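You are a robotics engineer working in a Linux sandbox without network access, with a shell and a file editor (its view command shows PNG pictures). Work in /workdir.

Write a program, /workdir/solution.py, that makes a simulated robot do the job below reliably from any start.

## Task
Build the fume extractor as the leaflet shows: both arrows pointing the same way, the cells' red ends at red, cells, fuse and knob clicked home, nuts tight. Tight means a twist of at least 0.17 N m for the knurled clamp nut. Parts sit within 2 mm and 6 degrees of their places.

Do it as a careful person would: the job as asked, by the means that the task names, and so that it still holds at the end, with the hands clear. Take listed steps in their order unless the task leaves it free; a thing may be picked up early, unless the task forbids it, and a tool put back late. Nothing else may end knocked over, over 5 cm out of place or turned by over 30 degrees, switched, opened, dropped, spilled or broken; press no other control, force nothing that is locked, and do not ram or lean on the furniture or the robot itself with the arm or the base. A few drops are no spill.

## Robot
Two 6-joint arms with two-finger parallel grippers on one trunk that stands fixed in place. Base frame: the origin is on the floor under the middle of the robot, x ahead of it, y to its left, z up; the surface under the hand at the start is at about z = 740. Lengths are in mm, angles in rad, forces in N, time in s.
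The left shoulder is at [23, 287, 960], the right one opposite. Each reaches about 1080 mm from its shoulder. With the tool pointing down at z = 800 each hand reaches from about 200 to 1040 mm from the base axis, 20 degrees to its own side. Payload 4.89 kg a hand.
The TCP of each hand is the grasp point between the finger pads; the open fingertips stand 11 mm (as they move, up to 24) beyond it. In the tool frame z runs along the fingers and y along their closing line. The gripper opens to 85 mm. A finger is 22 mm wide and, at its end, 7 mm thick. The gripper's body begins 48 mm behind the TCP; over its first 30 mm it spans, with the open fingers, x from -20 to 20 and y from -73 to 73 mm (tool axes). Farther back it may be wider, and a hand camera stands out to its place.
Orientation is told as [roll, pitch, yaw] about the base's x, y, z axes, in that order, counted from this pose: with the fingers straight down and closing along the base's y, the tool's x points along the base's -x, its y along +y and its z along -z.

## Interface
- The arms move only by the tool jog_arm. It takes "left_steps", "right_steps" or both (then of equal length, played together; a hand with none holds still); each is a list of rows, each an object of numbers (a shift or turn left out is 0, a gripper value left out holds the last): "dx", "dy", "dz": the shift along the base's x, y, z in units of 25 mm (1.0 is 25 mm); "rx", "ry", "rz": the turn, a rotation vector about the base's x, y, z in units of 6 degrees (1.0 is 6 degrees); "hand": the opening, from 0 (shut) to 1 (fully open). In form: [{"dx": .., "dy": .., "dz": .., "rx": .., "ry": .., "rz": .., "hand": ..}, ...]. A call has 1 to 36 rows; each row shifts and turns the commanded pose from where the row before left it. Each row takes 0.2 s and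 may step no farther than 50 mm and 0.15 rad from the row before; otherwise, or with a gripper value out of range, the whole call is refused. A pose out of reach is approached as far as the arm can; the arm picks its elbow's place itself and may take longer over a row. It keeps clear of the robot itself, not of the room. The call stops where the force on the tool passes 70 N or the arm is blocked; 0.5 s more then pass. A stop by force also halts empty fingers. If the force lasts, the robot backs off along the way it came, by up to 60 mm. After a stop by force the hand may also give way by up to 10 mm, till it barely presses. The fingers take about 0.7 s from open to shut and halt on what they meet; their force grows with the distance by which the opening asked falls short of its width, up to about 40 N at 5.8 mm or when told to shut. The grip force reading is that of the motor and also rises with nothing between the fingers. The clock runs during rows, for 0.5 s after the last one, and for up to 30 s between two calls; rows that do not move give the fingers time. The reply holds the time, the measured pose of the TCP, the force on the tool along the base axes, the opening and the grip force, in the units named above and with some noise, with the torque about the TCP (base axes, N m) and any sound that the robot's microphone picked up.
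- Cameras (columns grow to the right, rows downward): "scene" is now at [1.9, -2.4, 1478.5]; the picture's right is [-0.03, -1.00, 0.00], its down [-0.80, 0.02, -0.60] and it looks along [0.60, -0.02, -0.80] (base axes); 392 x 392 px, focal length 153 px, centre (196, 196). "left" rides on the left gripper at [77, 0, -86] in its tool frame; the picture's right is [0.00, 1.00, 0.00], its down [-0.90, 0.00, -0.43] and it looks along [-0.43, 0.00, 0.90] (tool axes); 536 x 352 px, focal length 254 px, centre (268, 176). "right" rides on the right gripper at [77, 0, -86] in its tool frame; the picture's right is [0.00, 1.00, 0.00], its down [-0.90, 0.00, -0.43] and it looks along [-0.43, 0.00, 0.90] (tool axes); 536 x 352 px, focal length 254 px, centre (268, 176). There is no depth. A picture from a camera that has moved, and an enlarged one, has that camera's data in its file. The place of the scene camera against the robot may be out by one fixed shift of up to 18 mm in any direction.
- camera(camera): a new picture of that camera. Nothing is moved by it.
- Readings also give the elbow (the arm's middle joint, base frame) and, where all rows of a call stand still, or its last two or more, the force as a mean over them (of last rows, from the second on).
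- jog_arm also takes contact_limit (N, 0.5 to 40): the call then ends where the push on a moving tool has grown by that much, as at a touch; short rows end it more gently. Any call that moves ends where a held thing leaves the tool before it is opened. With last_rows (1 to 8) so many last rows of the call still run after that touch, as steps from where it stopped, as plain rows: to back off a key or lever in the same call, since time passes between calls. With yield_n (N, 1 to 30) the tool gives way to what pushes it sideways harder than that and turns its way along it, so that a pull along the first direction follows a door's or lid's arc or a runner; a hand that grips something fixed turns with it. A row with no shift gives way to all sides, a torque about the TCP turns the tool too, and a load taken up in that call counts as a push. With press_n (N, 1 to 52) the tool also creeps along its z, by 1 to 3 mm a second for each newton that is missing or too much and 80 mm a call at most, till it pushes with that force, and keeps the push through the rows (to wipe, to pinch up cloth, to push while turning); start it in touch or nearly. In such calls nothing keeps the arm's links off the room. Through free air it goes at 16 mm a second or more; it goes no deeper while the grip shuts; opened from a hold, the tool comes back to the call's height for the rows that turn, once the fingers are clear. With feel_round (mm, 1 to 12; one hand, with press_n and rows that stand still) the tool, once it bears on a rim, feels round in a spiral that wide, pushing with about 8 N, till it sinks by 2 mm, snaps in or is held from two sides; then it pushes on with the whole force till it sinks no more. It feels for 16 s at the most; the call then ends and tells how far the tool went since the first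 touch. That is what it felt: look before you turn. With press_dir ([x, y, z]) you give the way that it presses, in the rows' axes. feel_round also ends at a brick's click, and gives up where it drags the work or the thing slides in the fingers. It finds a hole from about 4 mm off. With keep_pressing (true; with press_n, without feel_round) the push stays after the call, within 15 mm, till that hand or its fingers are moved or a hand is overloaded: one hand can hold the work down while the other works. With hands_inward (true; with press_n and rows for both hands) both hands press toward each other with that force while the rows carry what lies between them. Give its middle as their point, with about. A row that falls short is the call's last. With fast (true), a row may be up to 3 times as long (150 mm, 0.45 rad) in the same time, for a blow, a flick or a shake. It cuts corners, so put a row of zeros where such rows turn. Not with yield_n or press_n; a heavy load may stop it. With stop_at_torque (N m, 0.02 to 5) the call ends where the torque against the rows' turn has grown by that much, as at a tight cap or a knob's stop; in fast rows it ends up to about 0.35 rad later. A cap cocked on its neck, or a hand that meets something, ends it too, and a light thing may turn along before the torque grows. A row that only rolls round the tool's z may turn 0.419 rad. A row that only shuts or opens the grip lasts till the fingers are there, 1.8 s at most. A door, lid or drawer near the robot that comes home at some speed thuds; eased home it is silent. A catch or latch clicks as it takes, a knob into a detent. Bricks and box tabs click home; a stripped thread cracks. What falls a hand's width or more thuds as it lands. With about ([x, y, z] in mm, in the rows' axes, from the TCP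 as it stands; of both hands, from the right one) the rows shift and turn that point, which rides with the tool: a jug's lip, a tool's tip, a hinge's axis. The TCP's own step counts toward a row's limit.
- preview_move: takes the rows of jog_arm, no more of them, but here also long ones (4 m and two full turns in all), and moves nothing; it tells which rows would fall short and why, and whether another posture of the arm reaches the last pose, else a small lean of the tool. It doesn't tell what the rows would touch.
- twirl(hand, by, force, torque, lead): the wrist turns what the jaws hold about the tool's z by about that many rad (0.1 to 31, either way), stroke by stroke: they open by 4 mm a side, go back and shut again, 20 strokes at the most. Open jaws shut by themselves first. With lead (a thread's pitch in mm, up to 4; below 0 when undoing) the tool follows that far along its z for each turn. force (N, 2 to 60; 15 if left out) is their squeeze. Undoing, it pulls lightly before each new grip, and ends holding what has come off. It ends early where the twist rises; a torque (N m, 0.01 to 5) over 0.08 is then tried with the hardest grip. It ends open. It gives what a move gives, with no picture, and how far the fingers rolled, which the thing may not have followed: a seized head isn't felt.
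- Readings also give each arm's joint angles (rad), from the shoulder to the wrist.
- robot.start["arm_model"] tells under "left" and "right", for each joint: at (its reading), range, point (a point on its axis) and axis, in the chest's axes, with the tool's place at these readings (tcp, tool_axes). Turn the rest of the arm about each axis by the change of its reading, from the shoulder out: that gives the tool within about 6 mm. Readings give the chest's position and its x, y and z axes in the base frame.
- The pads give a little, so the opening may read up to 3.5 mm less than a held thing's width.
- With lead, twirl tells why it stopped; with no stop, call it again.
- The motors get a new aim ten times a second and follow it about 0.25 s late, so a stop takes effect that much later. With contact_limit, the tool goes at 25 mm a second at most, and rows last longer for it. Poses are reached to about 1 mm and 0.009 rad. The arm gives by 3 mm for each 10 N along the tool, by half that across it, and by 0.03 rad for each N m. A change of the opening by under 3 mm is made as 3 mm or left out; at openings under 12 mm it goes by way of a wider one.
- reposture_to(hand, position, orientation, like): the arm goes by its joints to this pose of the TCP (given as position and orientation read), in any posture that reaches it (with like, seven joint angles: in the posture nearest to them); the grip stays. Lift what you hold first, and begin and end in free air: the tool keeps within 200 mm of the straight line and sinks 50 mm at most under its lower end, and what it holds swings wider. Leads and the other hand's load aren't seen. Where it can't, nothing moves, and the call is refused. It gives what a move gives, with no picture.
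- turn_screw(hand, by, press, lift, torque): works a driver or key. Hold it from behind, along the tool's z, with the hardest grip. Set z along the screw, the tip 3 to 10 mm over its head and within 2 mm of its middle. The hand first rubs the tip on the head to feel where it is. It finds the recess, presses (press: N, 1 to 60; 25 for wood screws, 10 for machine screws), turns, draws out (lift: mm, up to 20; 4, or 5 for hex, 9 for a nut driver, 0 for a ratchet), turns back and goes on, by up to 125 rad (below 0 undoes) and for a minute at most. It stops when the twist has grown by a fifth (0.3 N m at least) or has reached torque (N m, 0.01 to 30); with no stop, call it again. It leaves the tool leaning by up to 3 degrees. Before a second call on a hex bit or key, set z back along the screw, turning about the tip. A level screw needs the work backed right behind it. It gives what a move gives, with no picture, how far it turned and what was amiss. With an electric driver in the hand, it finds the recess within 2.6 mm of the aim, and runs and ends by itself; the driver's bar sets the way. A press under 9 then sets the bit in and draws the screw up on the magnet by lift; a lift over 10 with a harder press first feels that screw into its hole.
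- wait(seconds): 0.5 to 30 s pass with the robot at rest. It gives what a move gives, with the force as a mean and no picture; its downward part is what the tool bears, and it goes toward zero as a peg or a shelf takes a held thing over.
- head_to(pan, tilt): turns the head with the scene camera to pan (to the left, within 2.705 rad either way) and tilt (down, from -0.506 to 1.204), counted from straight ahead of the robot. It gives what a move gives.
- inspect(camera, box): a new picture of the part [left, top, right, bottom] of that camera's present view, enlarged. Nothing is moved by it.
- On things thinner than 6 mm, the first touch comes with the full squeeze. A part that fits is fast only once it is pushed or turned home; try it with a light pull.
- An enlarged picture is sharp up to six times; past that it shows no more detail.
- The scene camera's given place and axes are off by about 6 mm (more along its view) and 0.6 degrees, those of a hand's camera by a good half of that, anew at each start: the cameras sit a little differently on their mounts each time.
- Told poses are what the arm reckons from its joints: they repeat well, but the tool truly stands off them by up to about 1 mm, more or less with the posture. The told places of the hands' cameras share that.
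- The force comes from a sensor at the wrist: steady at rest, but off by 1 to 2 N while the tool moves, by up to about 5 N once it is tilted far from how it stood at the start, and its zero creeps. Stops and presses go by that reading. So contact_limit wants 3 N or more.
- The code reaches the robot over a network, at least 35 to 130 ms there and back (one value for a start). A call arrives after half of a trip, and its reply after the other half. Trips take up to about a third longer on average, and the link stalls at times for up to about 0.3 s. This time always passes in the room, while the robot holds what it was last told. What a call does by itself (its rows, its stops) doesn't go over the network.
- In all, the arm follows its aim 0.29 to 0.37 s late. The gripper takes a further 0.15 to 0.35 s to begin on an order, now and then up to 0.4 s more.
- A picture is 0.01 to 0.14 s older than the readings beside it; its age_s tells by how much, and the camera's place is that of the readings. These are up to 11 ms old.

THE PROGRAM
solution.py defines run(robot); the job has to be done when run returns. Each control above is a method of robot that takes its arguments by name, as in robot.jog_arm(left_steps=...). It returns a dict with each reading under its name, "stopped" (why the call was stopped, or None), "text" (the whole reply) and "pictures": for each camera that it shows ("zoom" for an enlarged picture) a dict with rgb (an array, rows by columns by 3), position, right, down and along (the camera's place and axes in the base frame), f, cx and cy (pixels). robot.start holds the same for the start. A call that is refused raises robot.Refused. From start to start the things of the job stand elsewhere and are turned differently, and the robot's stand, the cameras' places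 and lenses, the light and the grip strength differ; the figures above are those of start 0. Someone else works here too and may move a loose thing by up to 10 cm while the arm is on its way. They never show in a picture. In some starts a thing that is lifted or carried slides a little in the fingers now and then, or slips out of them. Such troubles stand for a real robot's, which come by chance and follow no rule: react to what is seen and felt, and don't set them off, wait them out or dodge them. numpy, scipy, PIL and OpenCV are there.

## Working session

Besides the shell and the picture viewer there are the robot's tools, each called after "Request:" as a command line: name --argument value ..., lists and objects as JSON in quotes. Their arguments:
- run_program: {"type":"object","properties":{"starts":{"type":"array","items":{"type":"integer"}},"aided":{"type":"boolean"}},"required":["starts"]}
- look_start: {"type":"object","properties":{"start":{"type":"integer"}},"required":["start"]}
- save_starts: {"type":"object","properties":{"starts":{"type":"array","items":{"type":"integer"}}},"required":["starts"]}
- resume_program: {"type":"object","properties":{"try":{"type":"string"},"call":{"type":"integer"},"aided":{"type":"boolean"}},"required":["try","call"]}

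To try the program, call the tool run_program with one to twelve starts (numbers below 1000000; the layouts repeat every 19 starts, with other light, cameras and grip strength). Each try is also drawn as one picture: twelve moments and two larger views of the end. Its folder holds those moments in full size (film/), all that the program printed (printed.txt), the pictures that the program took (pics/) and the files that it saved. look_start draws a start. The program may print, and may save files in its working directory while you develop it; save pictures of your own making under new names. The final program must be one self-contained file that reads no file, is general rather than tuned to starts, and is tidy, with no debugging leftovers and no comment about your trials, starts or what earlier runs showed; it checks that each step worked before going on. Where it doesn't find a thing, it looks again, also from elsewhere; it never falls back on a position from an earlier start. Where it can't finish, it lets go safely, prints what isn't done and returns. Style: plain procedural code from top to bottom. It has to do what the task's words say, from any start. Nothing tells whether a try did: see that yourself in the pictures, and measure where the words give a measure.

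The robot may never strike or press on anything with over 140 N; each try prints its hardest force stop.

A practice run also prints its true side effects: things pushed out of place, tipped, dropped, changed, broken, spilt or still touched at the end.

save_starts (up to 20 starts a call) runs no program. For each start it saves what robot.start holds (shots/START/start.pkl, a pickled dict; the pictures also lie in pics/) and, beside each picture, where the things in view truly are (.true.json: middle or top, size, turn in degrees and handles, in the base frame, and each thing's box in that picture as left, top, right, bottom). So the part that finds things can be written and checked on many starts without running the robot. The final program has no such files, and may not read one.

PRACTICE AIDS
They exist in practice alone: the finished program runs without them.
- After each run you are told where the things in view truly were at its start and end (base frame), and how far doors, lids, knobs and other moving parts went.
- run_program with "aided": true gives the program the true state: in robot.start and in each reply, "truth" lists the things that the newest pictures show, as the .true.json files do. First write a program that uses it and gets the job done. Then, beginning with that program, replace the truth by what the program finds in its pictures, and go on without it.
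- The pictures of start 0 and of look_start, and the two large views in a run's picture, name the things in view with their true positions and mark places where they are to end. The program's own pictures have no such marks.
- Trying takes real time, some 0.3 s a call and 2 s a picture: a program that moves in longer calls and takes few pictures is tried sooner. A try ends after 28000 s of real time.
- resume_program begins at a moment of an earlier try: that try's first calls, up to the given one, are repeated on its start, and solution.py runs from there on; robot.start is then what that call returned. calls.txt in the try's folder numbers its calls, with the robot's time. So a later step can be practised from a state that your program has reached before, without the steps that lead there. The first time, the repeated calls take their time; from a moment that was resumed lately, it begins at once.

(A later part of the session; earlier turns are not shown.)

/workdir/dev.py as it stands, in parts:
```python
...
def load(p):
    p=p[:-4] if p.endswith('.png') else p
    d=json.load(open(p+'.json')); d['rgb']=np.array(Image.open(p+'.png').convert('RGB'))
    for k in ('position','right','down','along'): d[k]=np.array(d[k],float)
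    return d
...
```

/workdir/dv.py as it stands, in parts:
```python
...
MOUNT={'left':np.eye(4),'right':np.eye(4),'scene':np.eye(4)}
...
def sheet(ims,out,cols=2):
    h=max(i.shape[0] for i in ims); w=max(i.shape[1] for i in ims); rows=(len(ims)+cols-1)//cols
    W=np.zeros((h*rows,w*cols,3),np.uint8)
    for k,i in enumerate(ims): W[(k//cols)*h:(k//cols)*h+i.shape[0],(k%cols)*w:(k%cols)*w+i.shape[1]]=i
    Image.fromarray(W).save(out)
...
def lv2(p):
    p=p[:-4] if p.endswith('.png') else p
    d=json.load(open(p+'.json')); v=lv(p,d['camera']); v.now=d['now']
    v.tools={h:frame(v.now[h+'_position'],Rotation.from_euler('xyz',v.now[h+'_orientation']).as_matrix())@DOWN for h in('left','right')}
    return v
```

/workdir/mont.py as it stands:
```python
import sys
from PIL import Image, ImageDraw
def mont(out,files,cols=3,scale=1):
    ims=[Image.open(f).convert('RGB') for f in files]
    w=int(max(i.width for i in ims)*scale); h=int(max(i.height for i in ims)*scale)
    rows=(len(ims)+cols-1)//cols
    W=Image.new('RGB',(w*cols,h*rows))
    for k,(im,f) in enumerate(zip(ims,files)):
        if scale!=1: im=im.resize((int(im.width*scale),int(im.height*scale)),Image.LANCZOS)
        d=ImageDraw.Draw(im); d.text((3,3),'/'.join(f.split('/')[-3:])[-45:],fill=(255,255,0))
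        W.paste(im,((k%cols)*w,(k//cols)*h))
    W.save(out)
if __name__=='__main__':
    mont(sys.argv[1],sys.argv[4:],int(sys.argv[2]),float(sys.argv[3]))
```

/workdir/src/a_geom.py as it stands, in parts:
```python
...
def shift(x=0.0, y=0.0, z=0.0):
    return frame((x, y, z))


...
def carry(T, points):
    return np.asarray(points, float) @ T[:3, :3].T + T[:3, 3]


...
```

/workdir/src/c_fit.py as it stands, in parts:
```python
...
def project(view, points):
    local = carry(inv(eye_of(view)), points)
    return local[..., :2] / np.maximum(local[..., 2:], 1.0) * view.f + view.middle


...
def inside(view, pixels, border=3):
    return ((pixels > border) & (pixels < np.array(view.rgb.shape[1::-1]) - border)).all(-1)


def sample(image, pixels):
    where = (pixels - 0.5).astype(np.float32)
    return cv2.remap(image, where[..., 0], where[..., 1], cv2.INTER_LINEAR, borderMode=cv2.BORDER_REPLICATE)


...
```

View /workdir/start0/pics/000_left.png

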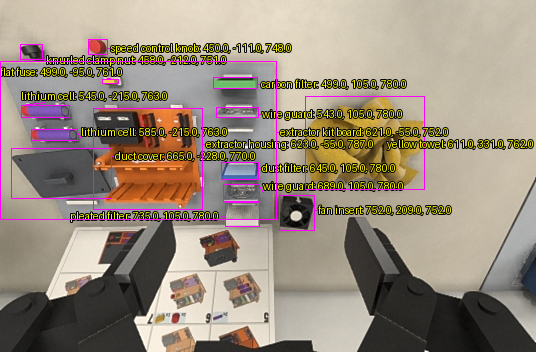

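```bash
cd /workdir && ls runs/009_start0 runs/009_start1 runs/005_start0 runs/006_start0 | tr '\n' ' ' | sed 's/[a-zA-Z0-9_]*\.json //g'; cat shots/0/pics/000_left.true.json | head -c 2500; cat solution.py
```

```text
runs/005_start0: calls.txt cover.png cover_z0.png fan.png fan_z0.png film film.png obl_front.png obl_front_z0.png obl_front_z1.png obl_front_z2.png obl_front_z3.png obl_front_z4.png obl_left.png obl_left_z0.png obl_left_z1.png obl_left_z2.png obl_left_z3.png obl_left_z4.png obl_right.png obl_right_z0.png obl_right_z1.png obl_right_z2.png obl_right_z3.png obl_right_z4.png pics printed.txt rack.png rack2.png rack2_z0.png rack2_z1.png rack2_z2.png rack2_z3.png rack2_z4.png rack2_z5.png rack_z0.png rack_z1.png rack_z2.png rack_z3.png rack_z4.png rack_z5.png small.png small_z0.png small_z1.png small_z2.png small_z3.png small_z4.png solution.py top_duct.png top_duct_z0.png top_duct_z1.png top_duct_z2.png top_duct_z3.png top_duct_z4.png top_front.png top_front_z0.png top_front_z1.png top_front_z2.png top_front_z3.png  runs/006_start0: calls.txt f_left_0.png f_left_20.png f_left_40.png f_left_5.png f_left_60.png f_left_85.png f_right_0.png f_right_20.png f_right_40.png f_right_5.png f_right_60.png f_right_85.png film film.png fz_left_0.png fz_left_20.png fz_left_40.png fz_left_5.png fz_left_60.png fz_left_85.png fz_right_0.png fz_right_20.png fz_right_40.png fz_right_5.png fz_right_60.png fz_right_85.png g_-g_-90_18.png g_-g_-90_85.png g_0_18.png g_0_85.png g_90_18.png g_90_85.png gz_-gz_-90_18.png gz_0_18.png gz_90_18.png h_left_0.png h_left_1.png h_left_10.png h_left_11.png h_left_2.png h_left_3.png h_left_4.png h_left_5.png h_left_6.png h_left_7.png h_left_8.png h_left_9.png h_right_0.png h_right_1.png h_right_10.png h_right_11.png h_right_2.png h_right_3.png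 h_right_4.png h_right_5.png h_right_6.png h_right_7.png h_right_8.png h_right_9.png pics printed.txt solution.py  runs/009_start0: calls.txt cell10_0.png cell10_1.png cell10_2.png cell10_3.png cell10_4.png cell10_5.png cell10_6.png cell8_0.png cell8_1.png cell8_2.png cell8_3.png cell8_4.png cell8_5.png cell8_6.png cover7_0.png cover7_1.png cover7_2.png cover7_3.png cover7_4.png cover7_6.png fan5_0.png fan5_4.png fan5_5.png film film.png filter2_0.png filter2_1.png filter2_2.png filter3_0.png filter3_1.png filter4_0.png filter4_1.png filter4_2.png fuse12_0.png fuse12_1.png fuse12_2.png fuse12_3.png fuse12_4.png fuse12_5.png fuse12_6.png guard1_0.png guard1_1.png guard1_2.png housing_0.png housing_1.png housing_2.png housing_3.png housing_4.png housing_5.png knob13_0.png knob13_1.png knob13_2.png knob13_3.png knob13_4.png knob13_5.png knob13_6.png leaf0.png leaf1.png nut11_0.png nut11_1.png nut11_2.png nut11_3.png nut11_4.png nut11_5.png nut11_6.png nut9_0.png nut9_1.png nut9_2.png nut9_3.png nut9_4.png nut9_5.png nut9_6.png pics printed.txt solution.py  runs/009_start1: calls.txt cell3_0.png cell3_1.png cell3_2.png cell3_3.png cell3_4.png cell3_5.png cell3_6.png cover1_0.png cover1_2.png cover1_4.png cover1_6.png film film.png fuse4_0.png fuse4_1.png fuse4_2.png fuse4_3.png fuse4_4.png fuse4_5.png fuse4_6.png housing_0.png housing_1.png housing_2.png housing_3.png housing_4.png housing_5.png leaf0.png leaf1.png pics printed.txt solution.py {"time_s": 0.0, "things": [{"name": "wire guard", "centre": [543.0, 105.0, 780.0], "size": [3.0, 60.0, 60.0], "yaw": 0.0, "tilt": 0, "foot_top_z": [750.0, 810.0], "box": [216, 107, 258, 117]}, {"name": "dust filter", "centre": [645.0, 105.0, 780.0], "size": [6.0, 60.0, 60.0], "yaw": 0.0, "tilt": 0, "foot_top_z": [750.0, 810.0], "box":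 [221, 162, 258, 179]}, {"name": "pleated filter", "centre": [735.0, 105.0, 780.0], "size": [14.0, 60.0, 60.0], "yaw": 0.0, "tilt": 0, "foot_top_z": [750.0, 810.0], "box": [225, 202, 259, 226]}, {"name": "carbon filter", "centre": [499.0, 105.0, 780.0], "size": [10.0, 60.0, 60.0], "yaw": 0.0, "tilt": 0, "foot_top_z": [750.0, 810.0], "box": [213, 77, 257, 88]}, {"name": "fan insert", "centre": [752.0, 209.0, 752.0], "size": [25.0, 60.0, 60.0], "yaw": -99.0, "tilt": 90, "foot_top_z": [740.0, 765.0], "box": [279, 195, 314, 230]}, {"name": "wire guard", "centre": [689.0, 105.0, 780.0], "size": [3.0, 60.0, 60.0], "yaw": 0.0, "tilt": 0, "foot_top_z": [750.0, 810.0], "box": [223, 184, 259, 201]}, {"name": "duct cover", "centre": [665.0, -228.0, 770.0], "size": [143.0, 95.0, 26.0], "yaw": -84.0, "tilt": 8, "foot_top_z": [750.0, 790.0], "box": [11, 148, 111, 198]}, {"name": "lithium cell", "centre": [585.0, -215.0, 763.0], "size": [65.0, 18.0, 18.0], "yaw": -90.0, "tilt": 4, "foot_top_z": [753.0, 773.0], "box": [31, 129, 77, 140]}, {"name": "knurled clamp nut", "centre": [458.0, -212.0, 751.0], "size": [24.0, 24.0, 16.0], "yaw": -76.0, "tilt": 90, "foot_top_z": [735.0, 767.0], "box": [20, 44, 42, 59]}, {"name": "lithium cell", "centre": [545.0, -215.0, 763.0], "size": [65.0, 18.0, 18.0], "yaw": -90.0, "tilt": 4, "foot_top_z": [753.0, 773.0], "box": [21, 105, 69, 117]}, {"name": "knurled clamp nut", "centre": [411.0, -266.0, 748.0], "size": [24.0, 24.0, 16.0], "yaw": 175.0, "tilt": 0, "foot_top_z": [740.0, 756.0]}, {"name": "flat fuse", "centre": [499.0, -95.0, 761.0], "size": [19.0, 5.0, 19.0], "yaw": -90.0, "tilt": 0, "foot_top_z": [751.0, 770.0], "box": [102, 79, 118, 83]}, {"name": "speed control knob", "centre": [450.0, -111.0, 748.0], "size": [20.0, 20.0, 16.0], "yaw": -102.0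, "tilt": 0, "foot_top_z": [740.0, 756.0], "box": [88, 39, 107, 54]}, {"name": "extractor housing", "centre": [623.0, -55.0, 787.0], "size": [156.0, 160.0, 75.0], "yaw": -90.0, "tilt": 0, "foot_top_z": [750.0, 825.0], "box": [93, 108, 202, 209]}, {"name": "yellow towel", "centre": [611.0, 331.0, 762.0], "corners": [[567.0, 430.0, 741.0], [567.0, 233.0, 743.0],import sys
sys.path.insert(0,'/workdir')
from lib2 import *
def run(robot):
    init(robot); k=layout(); th=things(k); t0=time.time(); print('real',t0)
    H=np.array([t for t in th if t['name']=='extractor housing'][0]['centre'])
    want={0:['fan','cover','nut','fuse','knob','cell','guard','filter'],6:['knob','fuse','fan','cover'],1:['cell','cover','fuse'],10:['fan']}[k]
    park('right'); h='left'
    for i,(yaw,tilt) in enumerate([(0,0),(90,0),(-90,0),(-45,10),(45,10),(-150,-5)]):
        over(h,aim(H,240,yaw,tilt),930); shot(h,f'housing_{i}',H,190)
    n=0
    for t in th:
        key=[w for w in want if w in t['name']]
        if not key: continue
        P=np.array(t['centre']); n+=1
        if key[0]=='guard' and P[0]>H[0]: continue
        if key[0]=='cell' and k==1 and P[1]-H[1]==-160: continue
        views=[(0,0),(90,0),(-90,0),(-170,0),(-30,25),(60,25),(-110,25)]
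        if key[0] in('filter','guard'): views=[(0,0),(-60,10),(-130,0)]
        if key[0]=='fan' and k==0: views+=[(-160,15)]
        for i,(yaw,tilt) in enumerate(views):
            T=aim(P,235 if P[2]<770 else 215,yaw,tilt)
            C=carry(T,[[110,0,-100],[0,0,0],[0,75,-60],[0,-75,-60]])
            if not posture(h,T).good or (C[:,0]>H[0]+150+0.15*(C[:,2]-750)).any() and P[1]-H[1]<300: print('skip',t['name'],yaw,tilt); continue
            over(h,T,880); shot(h,f"{key[0]}{n}_{i}",P,max(t['size'])*1.3+8)
        print(n,t)
    over(h,at(450,200,1000,0,25)); shot(h,'leaf0')
    over(h,at(500,H[1],950,0,35)); shot(h,'leaf1')
    print('real',time.time(),time.time()-t0,S.now['time'])
```

```bash
cd /workdir && python3 mont.py /tmp/m1.png 2 1.4 runs/009_start0/housing_0.png runs/009_start0/housing_1.png runs/009_start0/housing_3.png runs/009_start0/housing_5.png && python3 mont.py /tmp/m2.png 4 0.75 runs/009_start0/fan5_0.png runs/009_start0/cell10_4.png runs/009_start0/cover7_0.png runs/009_start0/filter2_1.png runs/009_start0/filter3_1.png runs/009_start0/filter4_1.png runs/009_start0/guard1_1.png runs/009_start0/fuse12_4.png runs/009_start0/knob13_4.png runs/009_start0/nut11_4.png runs/009_start0/nut9_4.png runs/009_start1/fuse4_4.png
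```

```text
(no output)
```

View /tmp/m1.png

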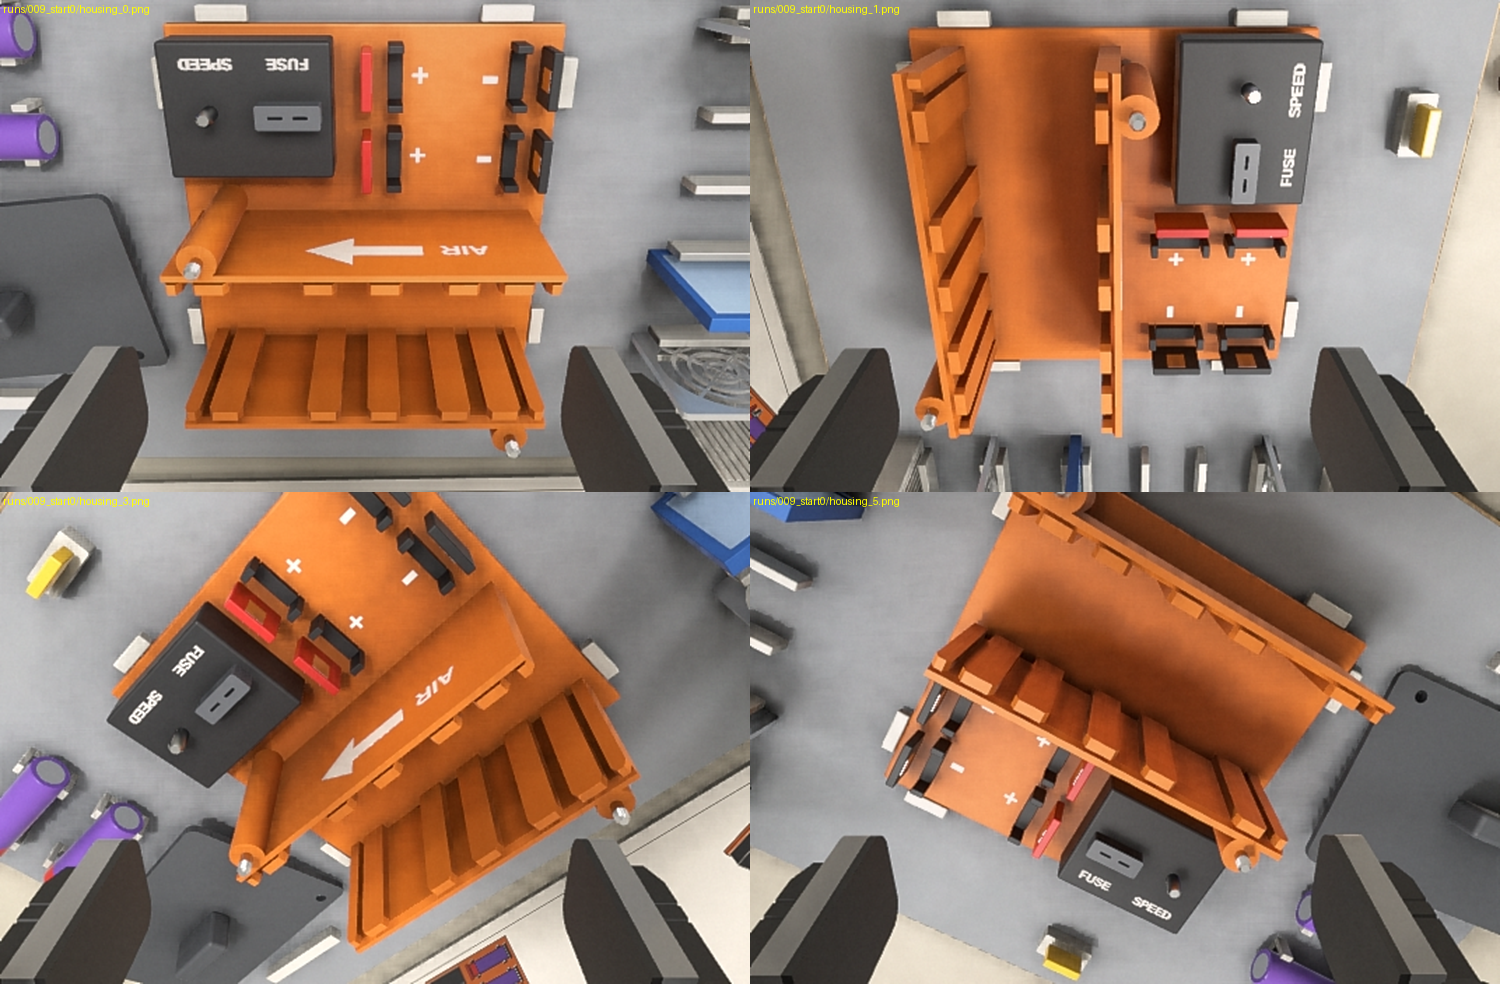

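View /tmp/m2.png

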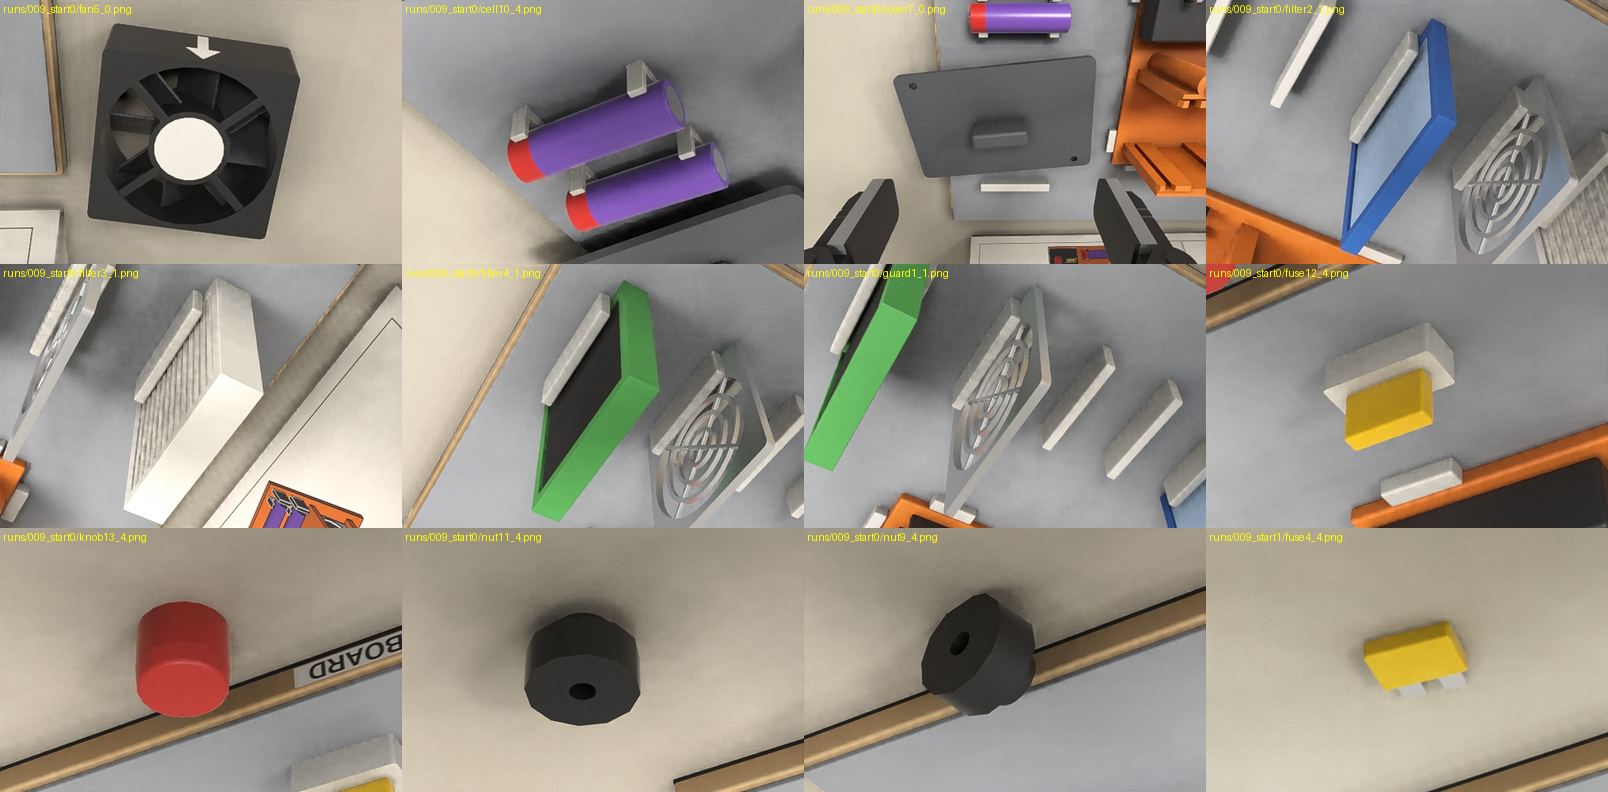

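```bash
cd /workdir && python3 mont.py /tmp/m1.png 4 0.72 $(for k in 1 2 3 4 5 6 7 8 9 10 11 12 13 14 15 16; do echo shots/$k/pics/000_left.png; done)
```

```text
(no output)
```

View /tmp/m1.png

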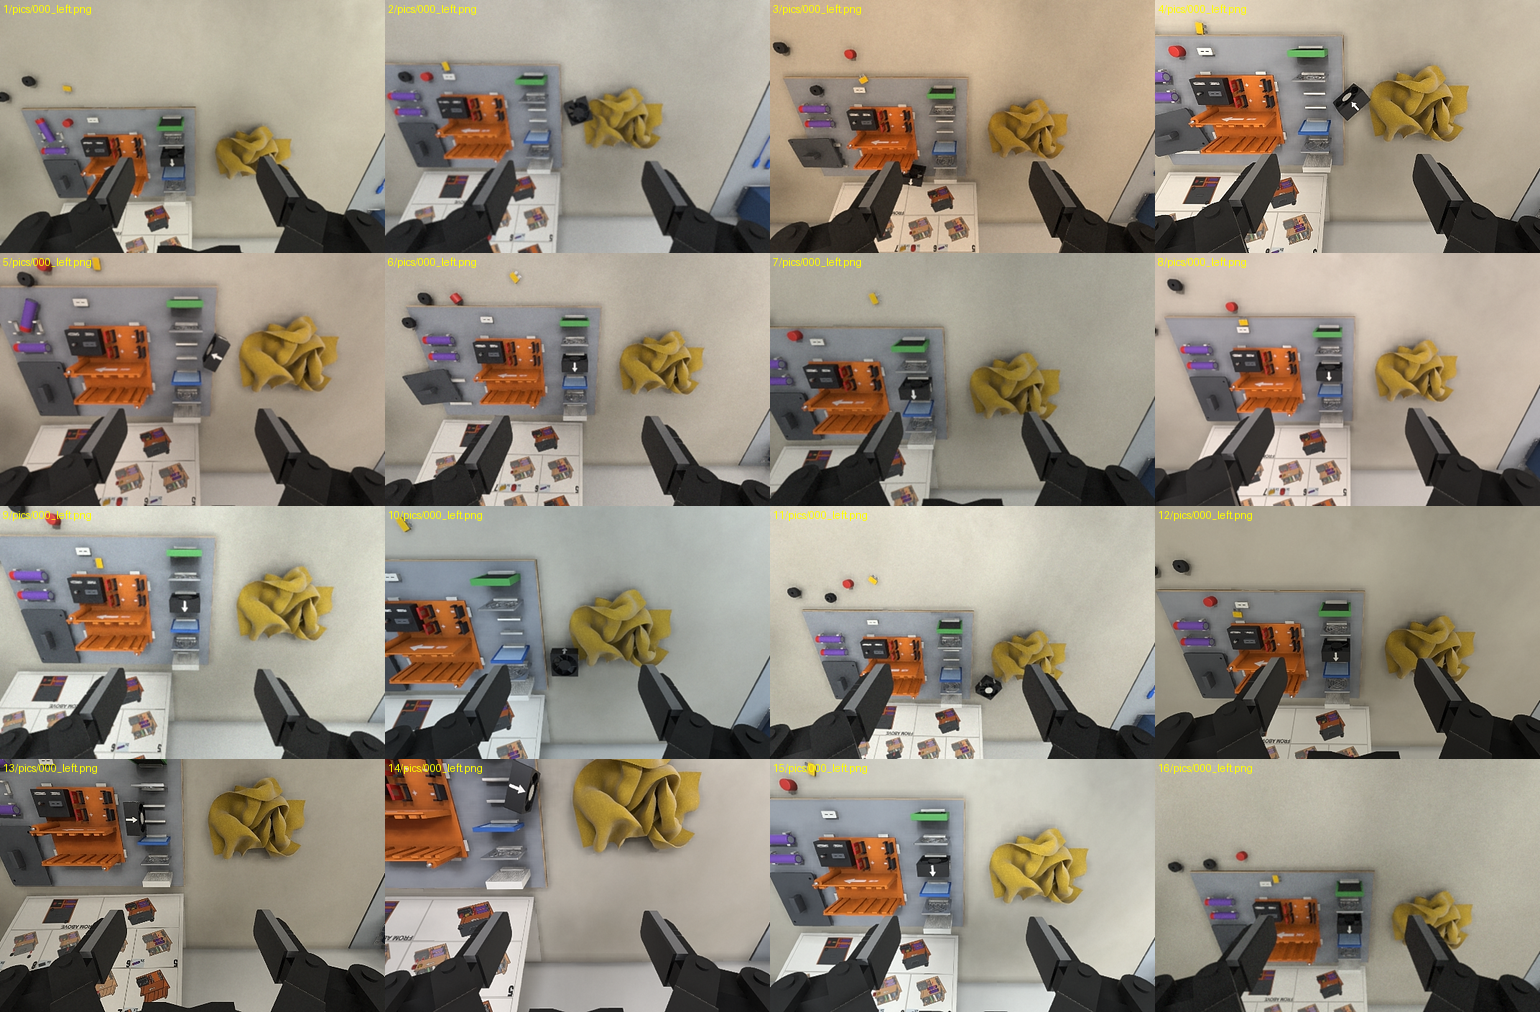

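```bash
cd /workdir && cat > t7.py <<'E'
from dv import *
import pickle
exec(open('src/b_parts.py').read())
np.set_printoptions(suppress=True,precision=2,linewidth=200)
cal=pickle.load(open('cal9.pkl','rb'))
for k in (0,1,6,10):
    MOUNT['left'],H=cal[k]
    s=np.array(Image.open(f'shots/{k}/pics/000_left.png').convert('RGB'))
    print(k,'start median',np.median(s[:200].reshape(-1,3),0), H[:3,3])
    for f in sorted(glob.glob(f'runs/009_start{k}/*.png'))[::5]:
        if 'film' in f: continue
        v=lv2(f)
        out=[]
        for name,P in dict(board=[[-110,60,0],[-100,-110,0],[-100,20,0],[100,-100,0]],table=[[-200,-60,-10],[-180,-120,-10],[-230,-200,-10],[130,290,-10]],floor=[[-44,36,4],[32,0,4]]).items():
            u=project(v,carry(H,P)); u=u[inside(v,u)]
            if len(u): out.append((name,np.median(sample(v.smooth,u[None])[0],0).round().tolist()))
        print('  ',os.path.basename(f),v.rgb.mean().round(),out)
E
python3 t7.py
```

```text
0 start median [193. 181. 166.] [622.77 -54.79 750.31]
   cell10_0.png 154.0 [('board', [188.0, 189.0, 190.0])]
   cell10_5.png 120.0 [('board', [154.0, 154.0, 156.0])]
   cell8_3.png 140.0 [('board', [186.0, 186.0, 188.0])]
   cover7_1.png 124.0 [('board', [171.0, 171.0, 173.0])]
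   fan5_0.png 131.0 [('table', [16.0, 15.0, 15.0])]
   filter2_1.png 137.0 []
   filter4_1.png 148.0 []
   fuse12_3.png 181.0 []
   guard1_1.png 138.0 [('board', [188.0, 188.0, 189.0])]
   housing_3.png 125.0 [('board', [206.0, 153.0, 118.0]), ('floor', [243.0, 134.0, 55.0])]
   knob13_2.png 169.0 [('table', [232.0, 220.0, 199.0])]
   leaf0.png 149.0 [('board', [168.0, 168.0, 169.0]), ('table', [42.0, 40.0, 36.0]), ('floor', [213.0, 109.0, 39.0])]
   nut11_3.png 183.0 [('table', [209.0, 199.0, 179.0])]
   nut9_1.png 188.0 [('table', [241.0, 228.0, 209.0])]
   nut9_6.png 159.0 [('table', [188.0, 178.0, 159.0])]
1 start median [186. 180. 161.] [722.31  44.72 751.51]
   cell3_0.png 166.0 [('board', [166.0, 167.0, 168.0])]
   cell3_5.png 140.0 [('board', [150.0, 151.0, 150.0])]
   cover1_6.png 143.0 [('board', [152.0, 155.0, 156.0])]
   fuse4_3.png 212.0 [('table', [227.0, 219.0, 197.0])]
   housing_1.png 132.0 [('board', [191.0, 193.0, 194.0]), ('floor', [201.0, 123.0, 73.0])]
   leaf0.png 144.0 [('board', [150.0, 111.0, 102.0]), ('table', [188.0, 181.0, 163.0]), ('floor', [181.0, 92.0, 31.0])]
6 start median [178. 168. 155.] [623.21  45.03 750.21]
   cover2_0.png 159.0 [('board', [167.0, 168.0, 173.0])]
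   fan1_0.png 123.0 []
   fan1_5.png 100.0 []
   fuse3_2.png 189.0 []
   housing_1.png 137.0 [('board', [191.0, 190.0, 194.0]), ('floor', [210.0, 123.0, 71.0])]
   knob4_0.png 165.0 [('table', [199.0, 189.0, 173.0])]
   knob4_5.png 167.0 [('table', [218.0, 205.0, 189.0])]
10 start median [166. 171. 166.] [673.06  95.55 750.03]
   fan1_0.png 109.0 []
   fan1_6.png 120.0 []
   housing_3.png 105.0 [('board', [163.0, 131.0, 110.0]), ('floor', [177.0, 100.0, 43.0])]
```

```bash
cd /workdir && cat mfit3.py | head -60; cat t5.py t6.py
```

```text
from pfit import *
import pickle
np.set_printoptions(suppress=True,linewidth=200)
cal=pickle.load(open('cal9.pkl','rb'))
def views(k,pat):
    vs=[lv2(f) for f in sorted(glob.glob(f'runs/009_start{k}/{pat}_*.png'))]
    for v in vs: v.told=v.told@cal[k][0]
    return vs
def lay(c): return np.asarray(c)[:,[0,2,1]]
def rounded(a,b,r,z):
    return np.array([(sx*(a-r+r*np.cos(q)),sy*(b-r+r*np.sin(q)),z) for sx in(-1,1) for sy in(-1,1) for q in np.radians([0,22.5,45,67.5,90])])
def fuse(P):
    p=SimpleNamespace(**P)
    return [box(-p.t,p.t,-p.l,p.l,p.zb,p.zt)]+[box(-p.b,p.b,s*p.c-p.w,s*p.c+p.w,p.z0,p.zb) for s in(-1,1)],[]
def knob(P):
    p=SimpleNamespace(**P)
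    return [np.r_[rod(p.r,0,p.h-p.c),ring(p.r-p.c,p.h)]],[(ring(p.hole,0,sides=16),-Z)]
def nut(P):
    p=SimpleNamespace(**P)
    return [rod(p.r,p.hb,p.h,sides=12),rod(p.rb,0,p.hb)],[(ring(p.hole,0,sides=16),-Z),(ring(p.hole2,p.h,sides=16),Z)]
def cell(P):
    p=SimpleNamespace(**P)
    return [lay(rod(p.r,-p.l,p.red)),lay(rod(p.r,p.red,p.l))],[(lay(ring(p.neg,p.l)),Y),(lay(ring(p.pos,p.pz,sides=16)),-Y)]
def cover(P):
    p=SimpleNamespace(**P)
    return [np.r_[rounded(p.a,p.b,p.r,p.z0),rounded(p.a,p.b,p.r,4)],box(-p.ha,p.ha,-p.hb,p.hb,4,p.hz)],[(ring(p.hole,4,s*p.hx,s*p.hy,16),Z) for s in(-1,1)]
def fan(P):
    p=SimpleNamespace(**P)
    ar=np.array([(p.sw,p.tail),(p.sw,p.neck),(p.hw,p.neck),(0,p.tip),(-p.hw,p.neck),(-p.sw,p.neck),(-p.sw,p.tail)])
    M=[]
    for k in range(4):
        R=turn(Y,90*k); M.append((carry(R,np.c_[ar,np.full(7,p.s)]),R[:3,2]))
    M+=[(lay(ring(p.bore,s*p.t)),s*Y) for s in(-1,1)]+[(lay(ring(p.label,-p.t)),-Y)]
    return [lay(np.r_[rounded(p.s,p.s,p.r,-p.t),rounded(p.s,p.s,p.r,p.t)])],M
def plate(P):
    p=SimpleNamespace(**P)
    return [box(-p.s,p.s,-p.t,p.t,-p.s,p.s)],[(lay(oblong(-p.i,p.i,-p.i,p.i,s*p.t)),s*Y) for s in(-1,1)]
def guard(P):
    p=SimpleNamespace(**P)
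    return [box(-p.s,p.s,-p.t,p.t,-p.s,p.s)],[(lay(ring(p.i,s*p.t)),s*Y) for s in(-1,1)]
def best(m,cands,vs):
    rs=[fit(m,T,vs,[3,3,3,4,4,4]) for T in cands]; print([round(r.support,2) for r in rs]); return max(rs,key=lambda r:r.support).T
def do(name,fn,P,sets,free=None,n=4):
    print('==',name); build=lambda P:shape(*fn(P),spacing=0.8 if name in('fuse','knob','nut') else 1.5)
    m=build(P); G=[]
    for k,pat,cands in sets:
        vs=views(k,pat); G.append(dict(T=best(m,cands,vs),views=vs,slack=[3,3,3,5,5,5]))
    import io,contextlib
    b=io.StringIO()
    with contextlib.redirect_stdout(b): P=param_fit(fn,P,free or list(P),G,(1.5,1.5,1,1,.7,.5,.5,.4,.4),cal=False,viewslack=(0.15,.01),build=build)
    L=b.getvalue().split('\n'); print('\n'.join([str([e[1] for e in eval(L[0])])]+L[1:2]+L[4:4+len(G)]))
    m=build(P); return [overlay(v,[(m,g['T'])],1) for g in G for v in g['views'][::3]][:n]
ims=[]
ims+=do('fuse',fuse,dict(t=2.5,l=9.5,zb=6.5,zt=19,b=.4,c=4.6,w=2.6,z0=0),[(k,pat,[shift(*c)@turn(Z,y+a)@turn(Y,90)@shift(z=-9.5) for a in(90,-90)]) for k,pat,c,y in((6,'fuse3',(413,78,742.5),36),(1,'fuse4',(525,-46,742.5),-100))],['t','l','zt','b','c','w','z0'])
ims+=do('knob',knob,dict(r=10,h=16,c=.6,hole=3.2),[(6,'knob4',[shift(456,-56,750)@turn(Z,-67+a)@turn(Y,90)@shift(z=-8) for a in(0,90,180,-90)]),(0,'knob13',[shift(450,-111,740)])])
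ims+=do('nut',nut,dict(r=12,hb=6,h=16,rb=6,hole=2.7,hole2=2.7),[(0,'nut9',[shift(458,-212,751.6)@turn(Z,-76+a)@turn(Y,90)@turn(Z,15)@shift(z=-8) for a in(0,90,180,-90)]),(0,'nut11',[shift(411,-266,740)@turn(Z,175+a) for a in(0,15)])])
ims+=do('cell',cell,dict(r=9.1,l=32.3,red=-23,neg=6.5,pos=3.5,pz=-32.8),[(1,'cell3',[shift(625,-122,759)@turn(Z,-169+a) for a in(90,-90)]),(0,'cell8',[shift(585,-215,763)])])
ims+=do('cover',cover,dict(a=47.5,b=71.5,r=5,z0=0,ha=6,hb=20,hz=26,hole=3.3,hx=39.4,hy=57.9),[(1,'cover1',[shift(789,-115,758)@turn(Z,90)]),(0,'cover7',[shift(665,-228,770)@turn(Z,6)@turn(ax,s*8)@shift(z=-13) for ax in(X,Y) for s in(-1,1)])])
ims+=do('fan',fan,dict(s=30,t=12.5,r=1.5,sw=1.7,tail=10,neck=-1,hw=5.3,tip=-10.5,bore=28,label=10),[(6,'fan1',[shift(593,205,780)@turn(Z,90)]),(10,'fan1',[shift(735,360,753)@turn(X,90)])])
ims+=do('dust',plate,dict(s=30,t=3,i=26),[(0,'filter2',[shift(645,105,780)@turn(Z,90)])],n=1)
from dv import *
import pickle
cal=pickle.load(open('cal9.pkl','rb'))
def orth(v,T,ex,ey,xr,yr,s=8):
    xs=np.arange(xr[0],xr[1],1/s); ys=np.arange(yr[0],yr[1],1/s); A,B=np.meshgrid(xs,ys)
    im=sample(v.rgb,project(v,carry(T,A[...,None]*ex+B[...,None]*ey))); ov=im.copy()
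    for x in range(-300,300,10):
        c=int((x-xr[0])*s); cv2.line(ov,(c,0),(c,9999),(0,255,255),1); cv2.putText(im,str(x),(c+1,12),0,.4,(0,0,0))
        c=int((x-yr[0])*s); cv2.line(ov,(0,c),(9999,c),(0,255,255),1); cv2.putText(im,str(x),(1,c-1),0,.4,(0,0,0))
    return cv2.addWeighted(im,.7,ov,.3,0)
v=lv2('runs/009_start6/housing_0'); v.told=v.told@cal[6][0]
v2=lv2('runs/009_start6/housing_3'); v2.told=v2.told@cal[6][0]
v3=lv2('runs/009_start0/cover7_2'); v3.told=v3.told@cal[0][0]
v4=lv2('runs/009_start10/leaf0'); v4.told=v4.told@cal[10][0]
sheet([orth(v,cal[6][1]@shift(x=-2.4),Y,Z,(-60,60),(0,70)),orth(v2,cal[6][1]@shift(x=-2.4),Y,Z,(-60,60),(0,70)),orth(v3,cal[0][1]@shift(z=8),X,Y,(60,180),(-200,-120)),orth(v4,cal[10][1]@shift(z=-10),Y,X,(-300,300),(-50,300),1.6)],'pics/a.png')
from lib2 import *
t=time.time(); exec(open('src/b_parts.py').read()); print(time.time()-t, len(HOUSING.points))
t=time.time(); g=gripper(20); print(time.time()-t,len(g.fingers.points),len(g.body.points),fingertip(85),fingertip(60),fingertip(20),fingertip(3)); print(CAMERA,CAM)
import dv
cal=pickle.load(open('cal9.pkl','rb'))
ims=[]
for k in (6,10):
  for i in (0,1,3):
    v=dv.lv2(f'runs/009_start{k}/housing_{i}'); v.told=v.told@cal[k][0]
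    t=time.time(); r=fit(HOUSING,cal[k][1],[v],[3,3,3,1,1,1]); print(time.time()-t,r.support,difference(inv(cal[k][1])@r.T),r.doubt)
    if k==6: ims.append(dv.overlay(v,[(HOUSING,r.T)]))
P,M,T=pickle.load(open('h0.pkl','rb')); dv.MOUNT.update(M)
v=dv.lv2('runs/006_start0/g_0_85'); g=gripper(85); ims.append(dv.overlay(v,[(g.fingers,v.tools['left']),(g.body,v.tools['left'])]))
v=dv.lv2('runs/006_start0/g_90_85'); ims.append(dv.overlay(v,[(g.fingers,v.tools['left']),(g.body,v.tools['left'])]))
v=dv.lv2('runs/006_start0/gz_90_18');g=gripper(18); ims.append(dv.overlay(v,[(g.fingers,v.tools['left']),(g.body,v.tools['left'])]))
dv.sheet(ims,'pics/a.png')
```

```bash
cd /workdir && cat > t8.py <<'E'
from dv import *
import pickle
cal=pickle.load(open('cal9.pkl','rb'))
def orth(v,T,ex,ey,xr,yr,s=8):
    xs=np.arange(xr[0],xr[1],1/s); ys=np.arange(yr[0],yr[1],1/s); A,B=np.meshgrid(xs,ys)
    im=sample(v.rgb,project(v,carry(T,A[...,None]*ex+B[...,None]*ey))); ov=im.copy()
    for x in range(-300,300,10):
        c=int((x-xr[0])*s); cv2.line(ov,(c,0),(c,9999),(0,255,255),1); cv2.putText(im,str(x),(c+1,12),0,.4,(0,0,0))
        c=int((x-yr[0])*s); cv2.line(ov,(0,c),(9999,c),(0,255,255),1); cv2.putText(im,str(x),(1,c-1),0,.4,(0,0,0))
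    return cv2.addWeighted(im,.8,ov,.2,0)
ims=[]
for n,x in (('guard1_0',-81.5),('guard1_1',-81.5),('guard1_2',-78.5),('filter3_0',105),('filter3_1',105),('filter2_0',19)):
    v=lv2('runs/009_start0/'+n); v.told=v.told@cal[0][0]
    ims.append(orth(v,cal[0][1]@shift(x,160,30),Y,-Z,(-35,35),(-35,35),7))
sheet(ims,'pics/a.png',3)
E
python3 t8.py
```

```text
(no output)
```

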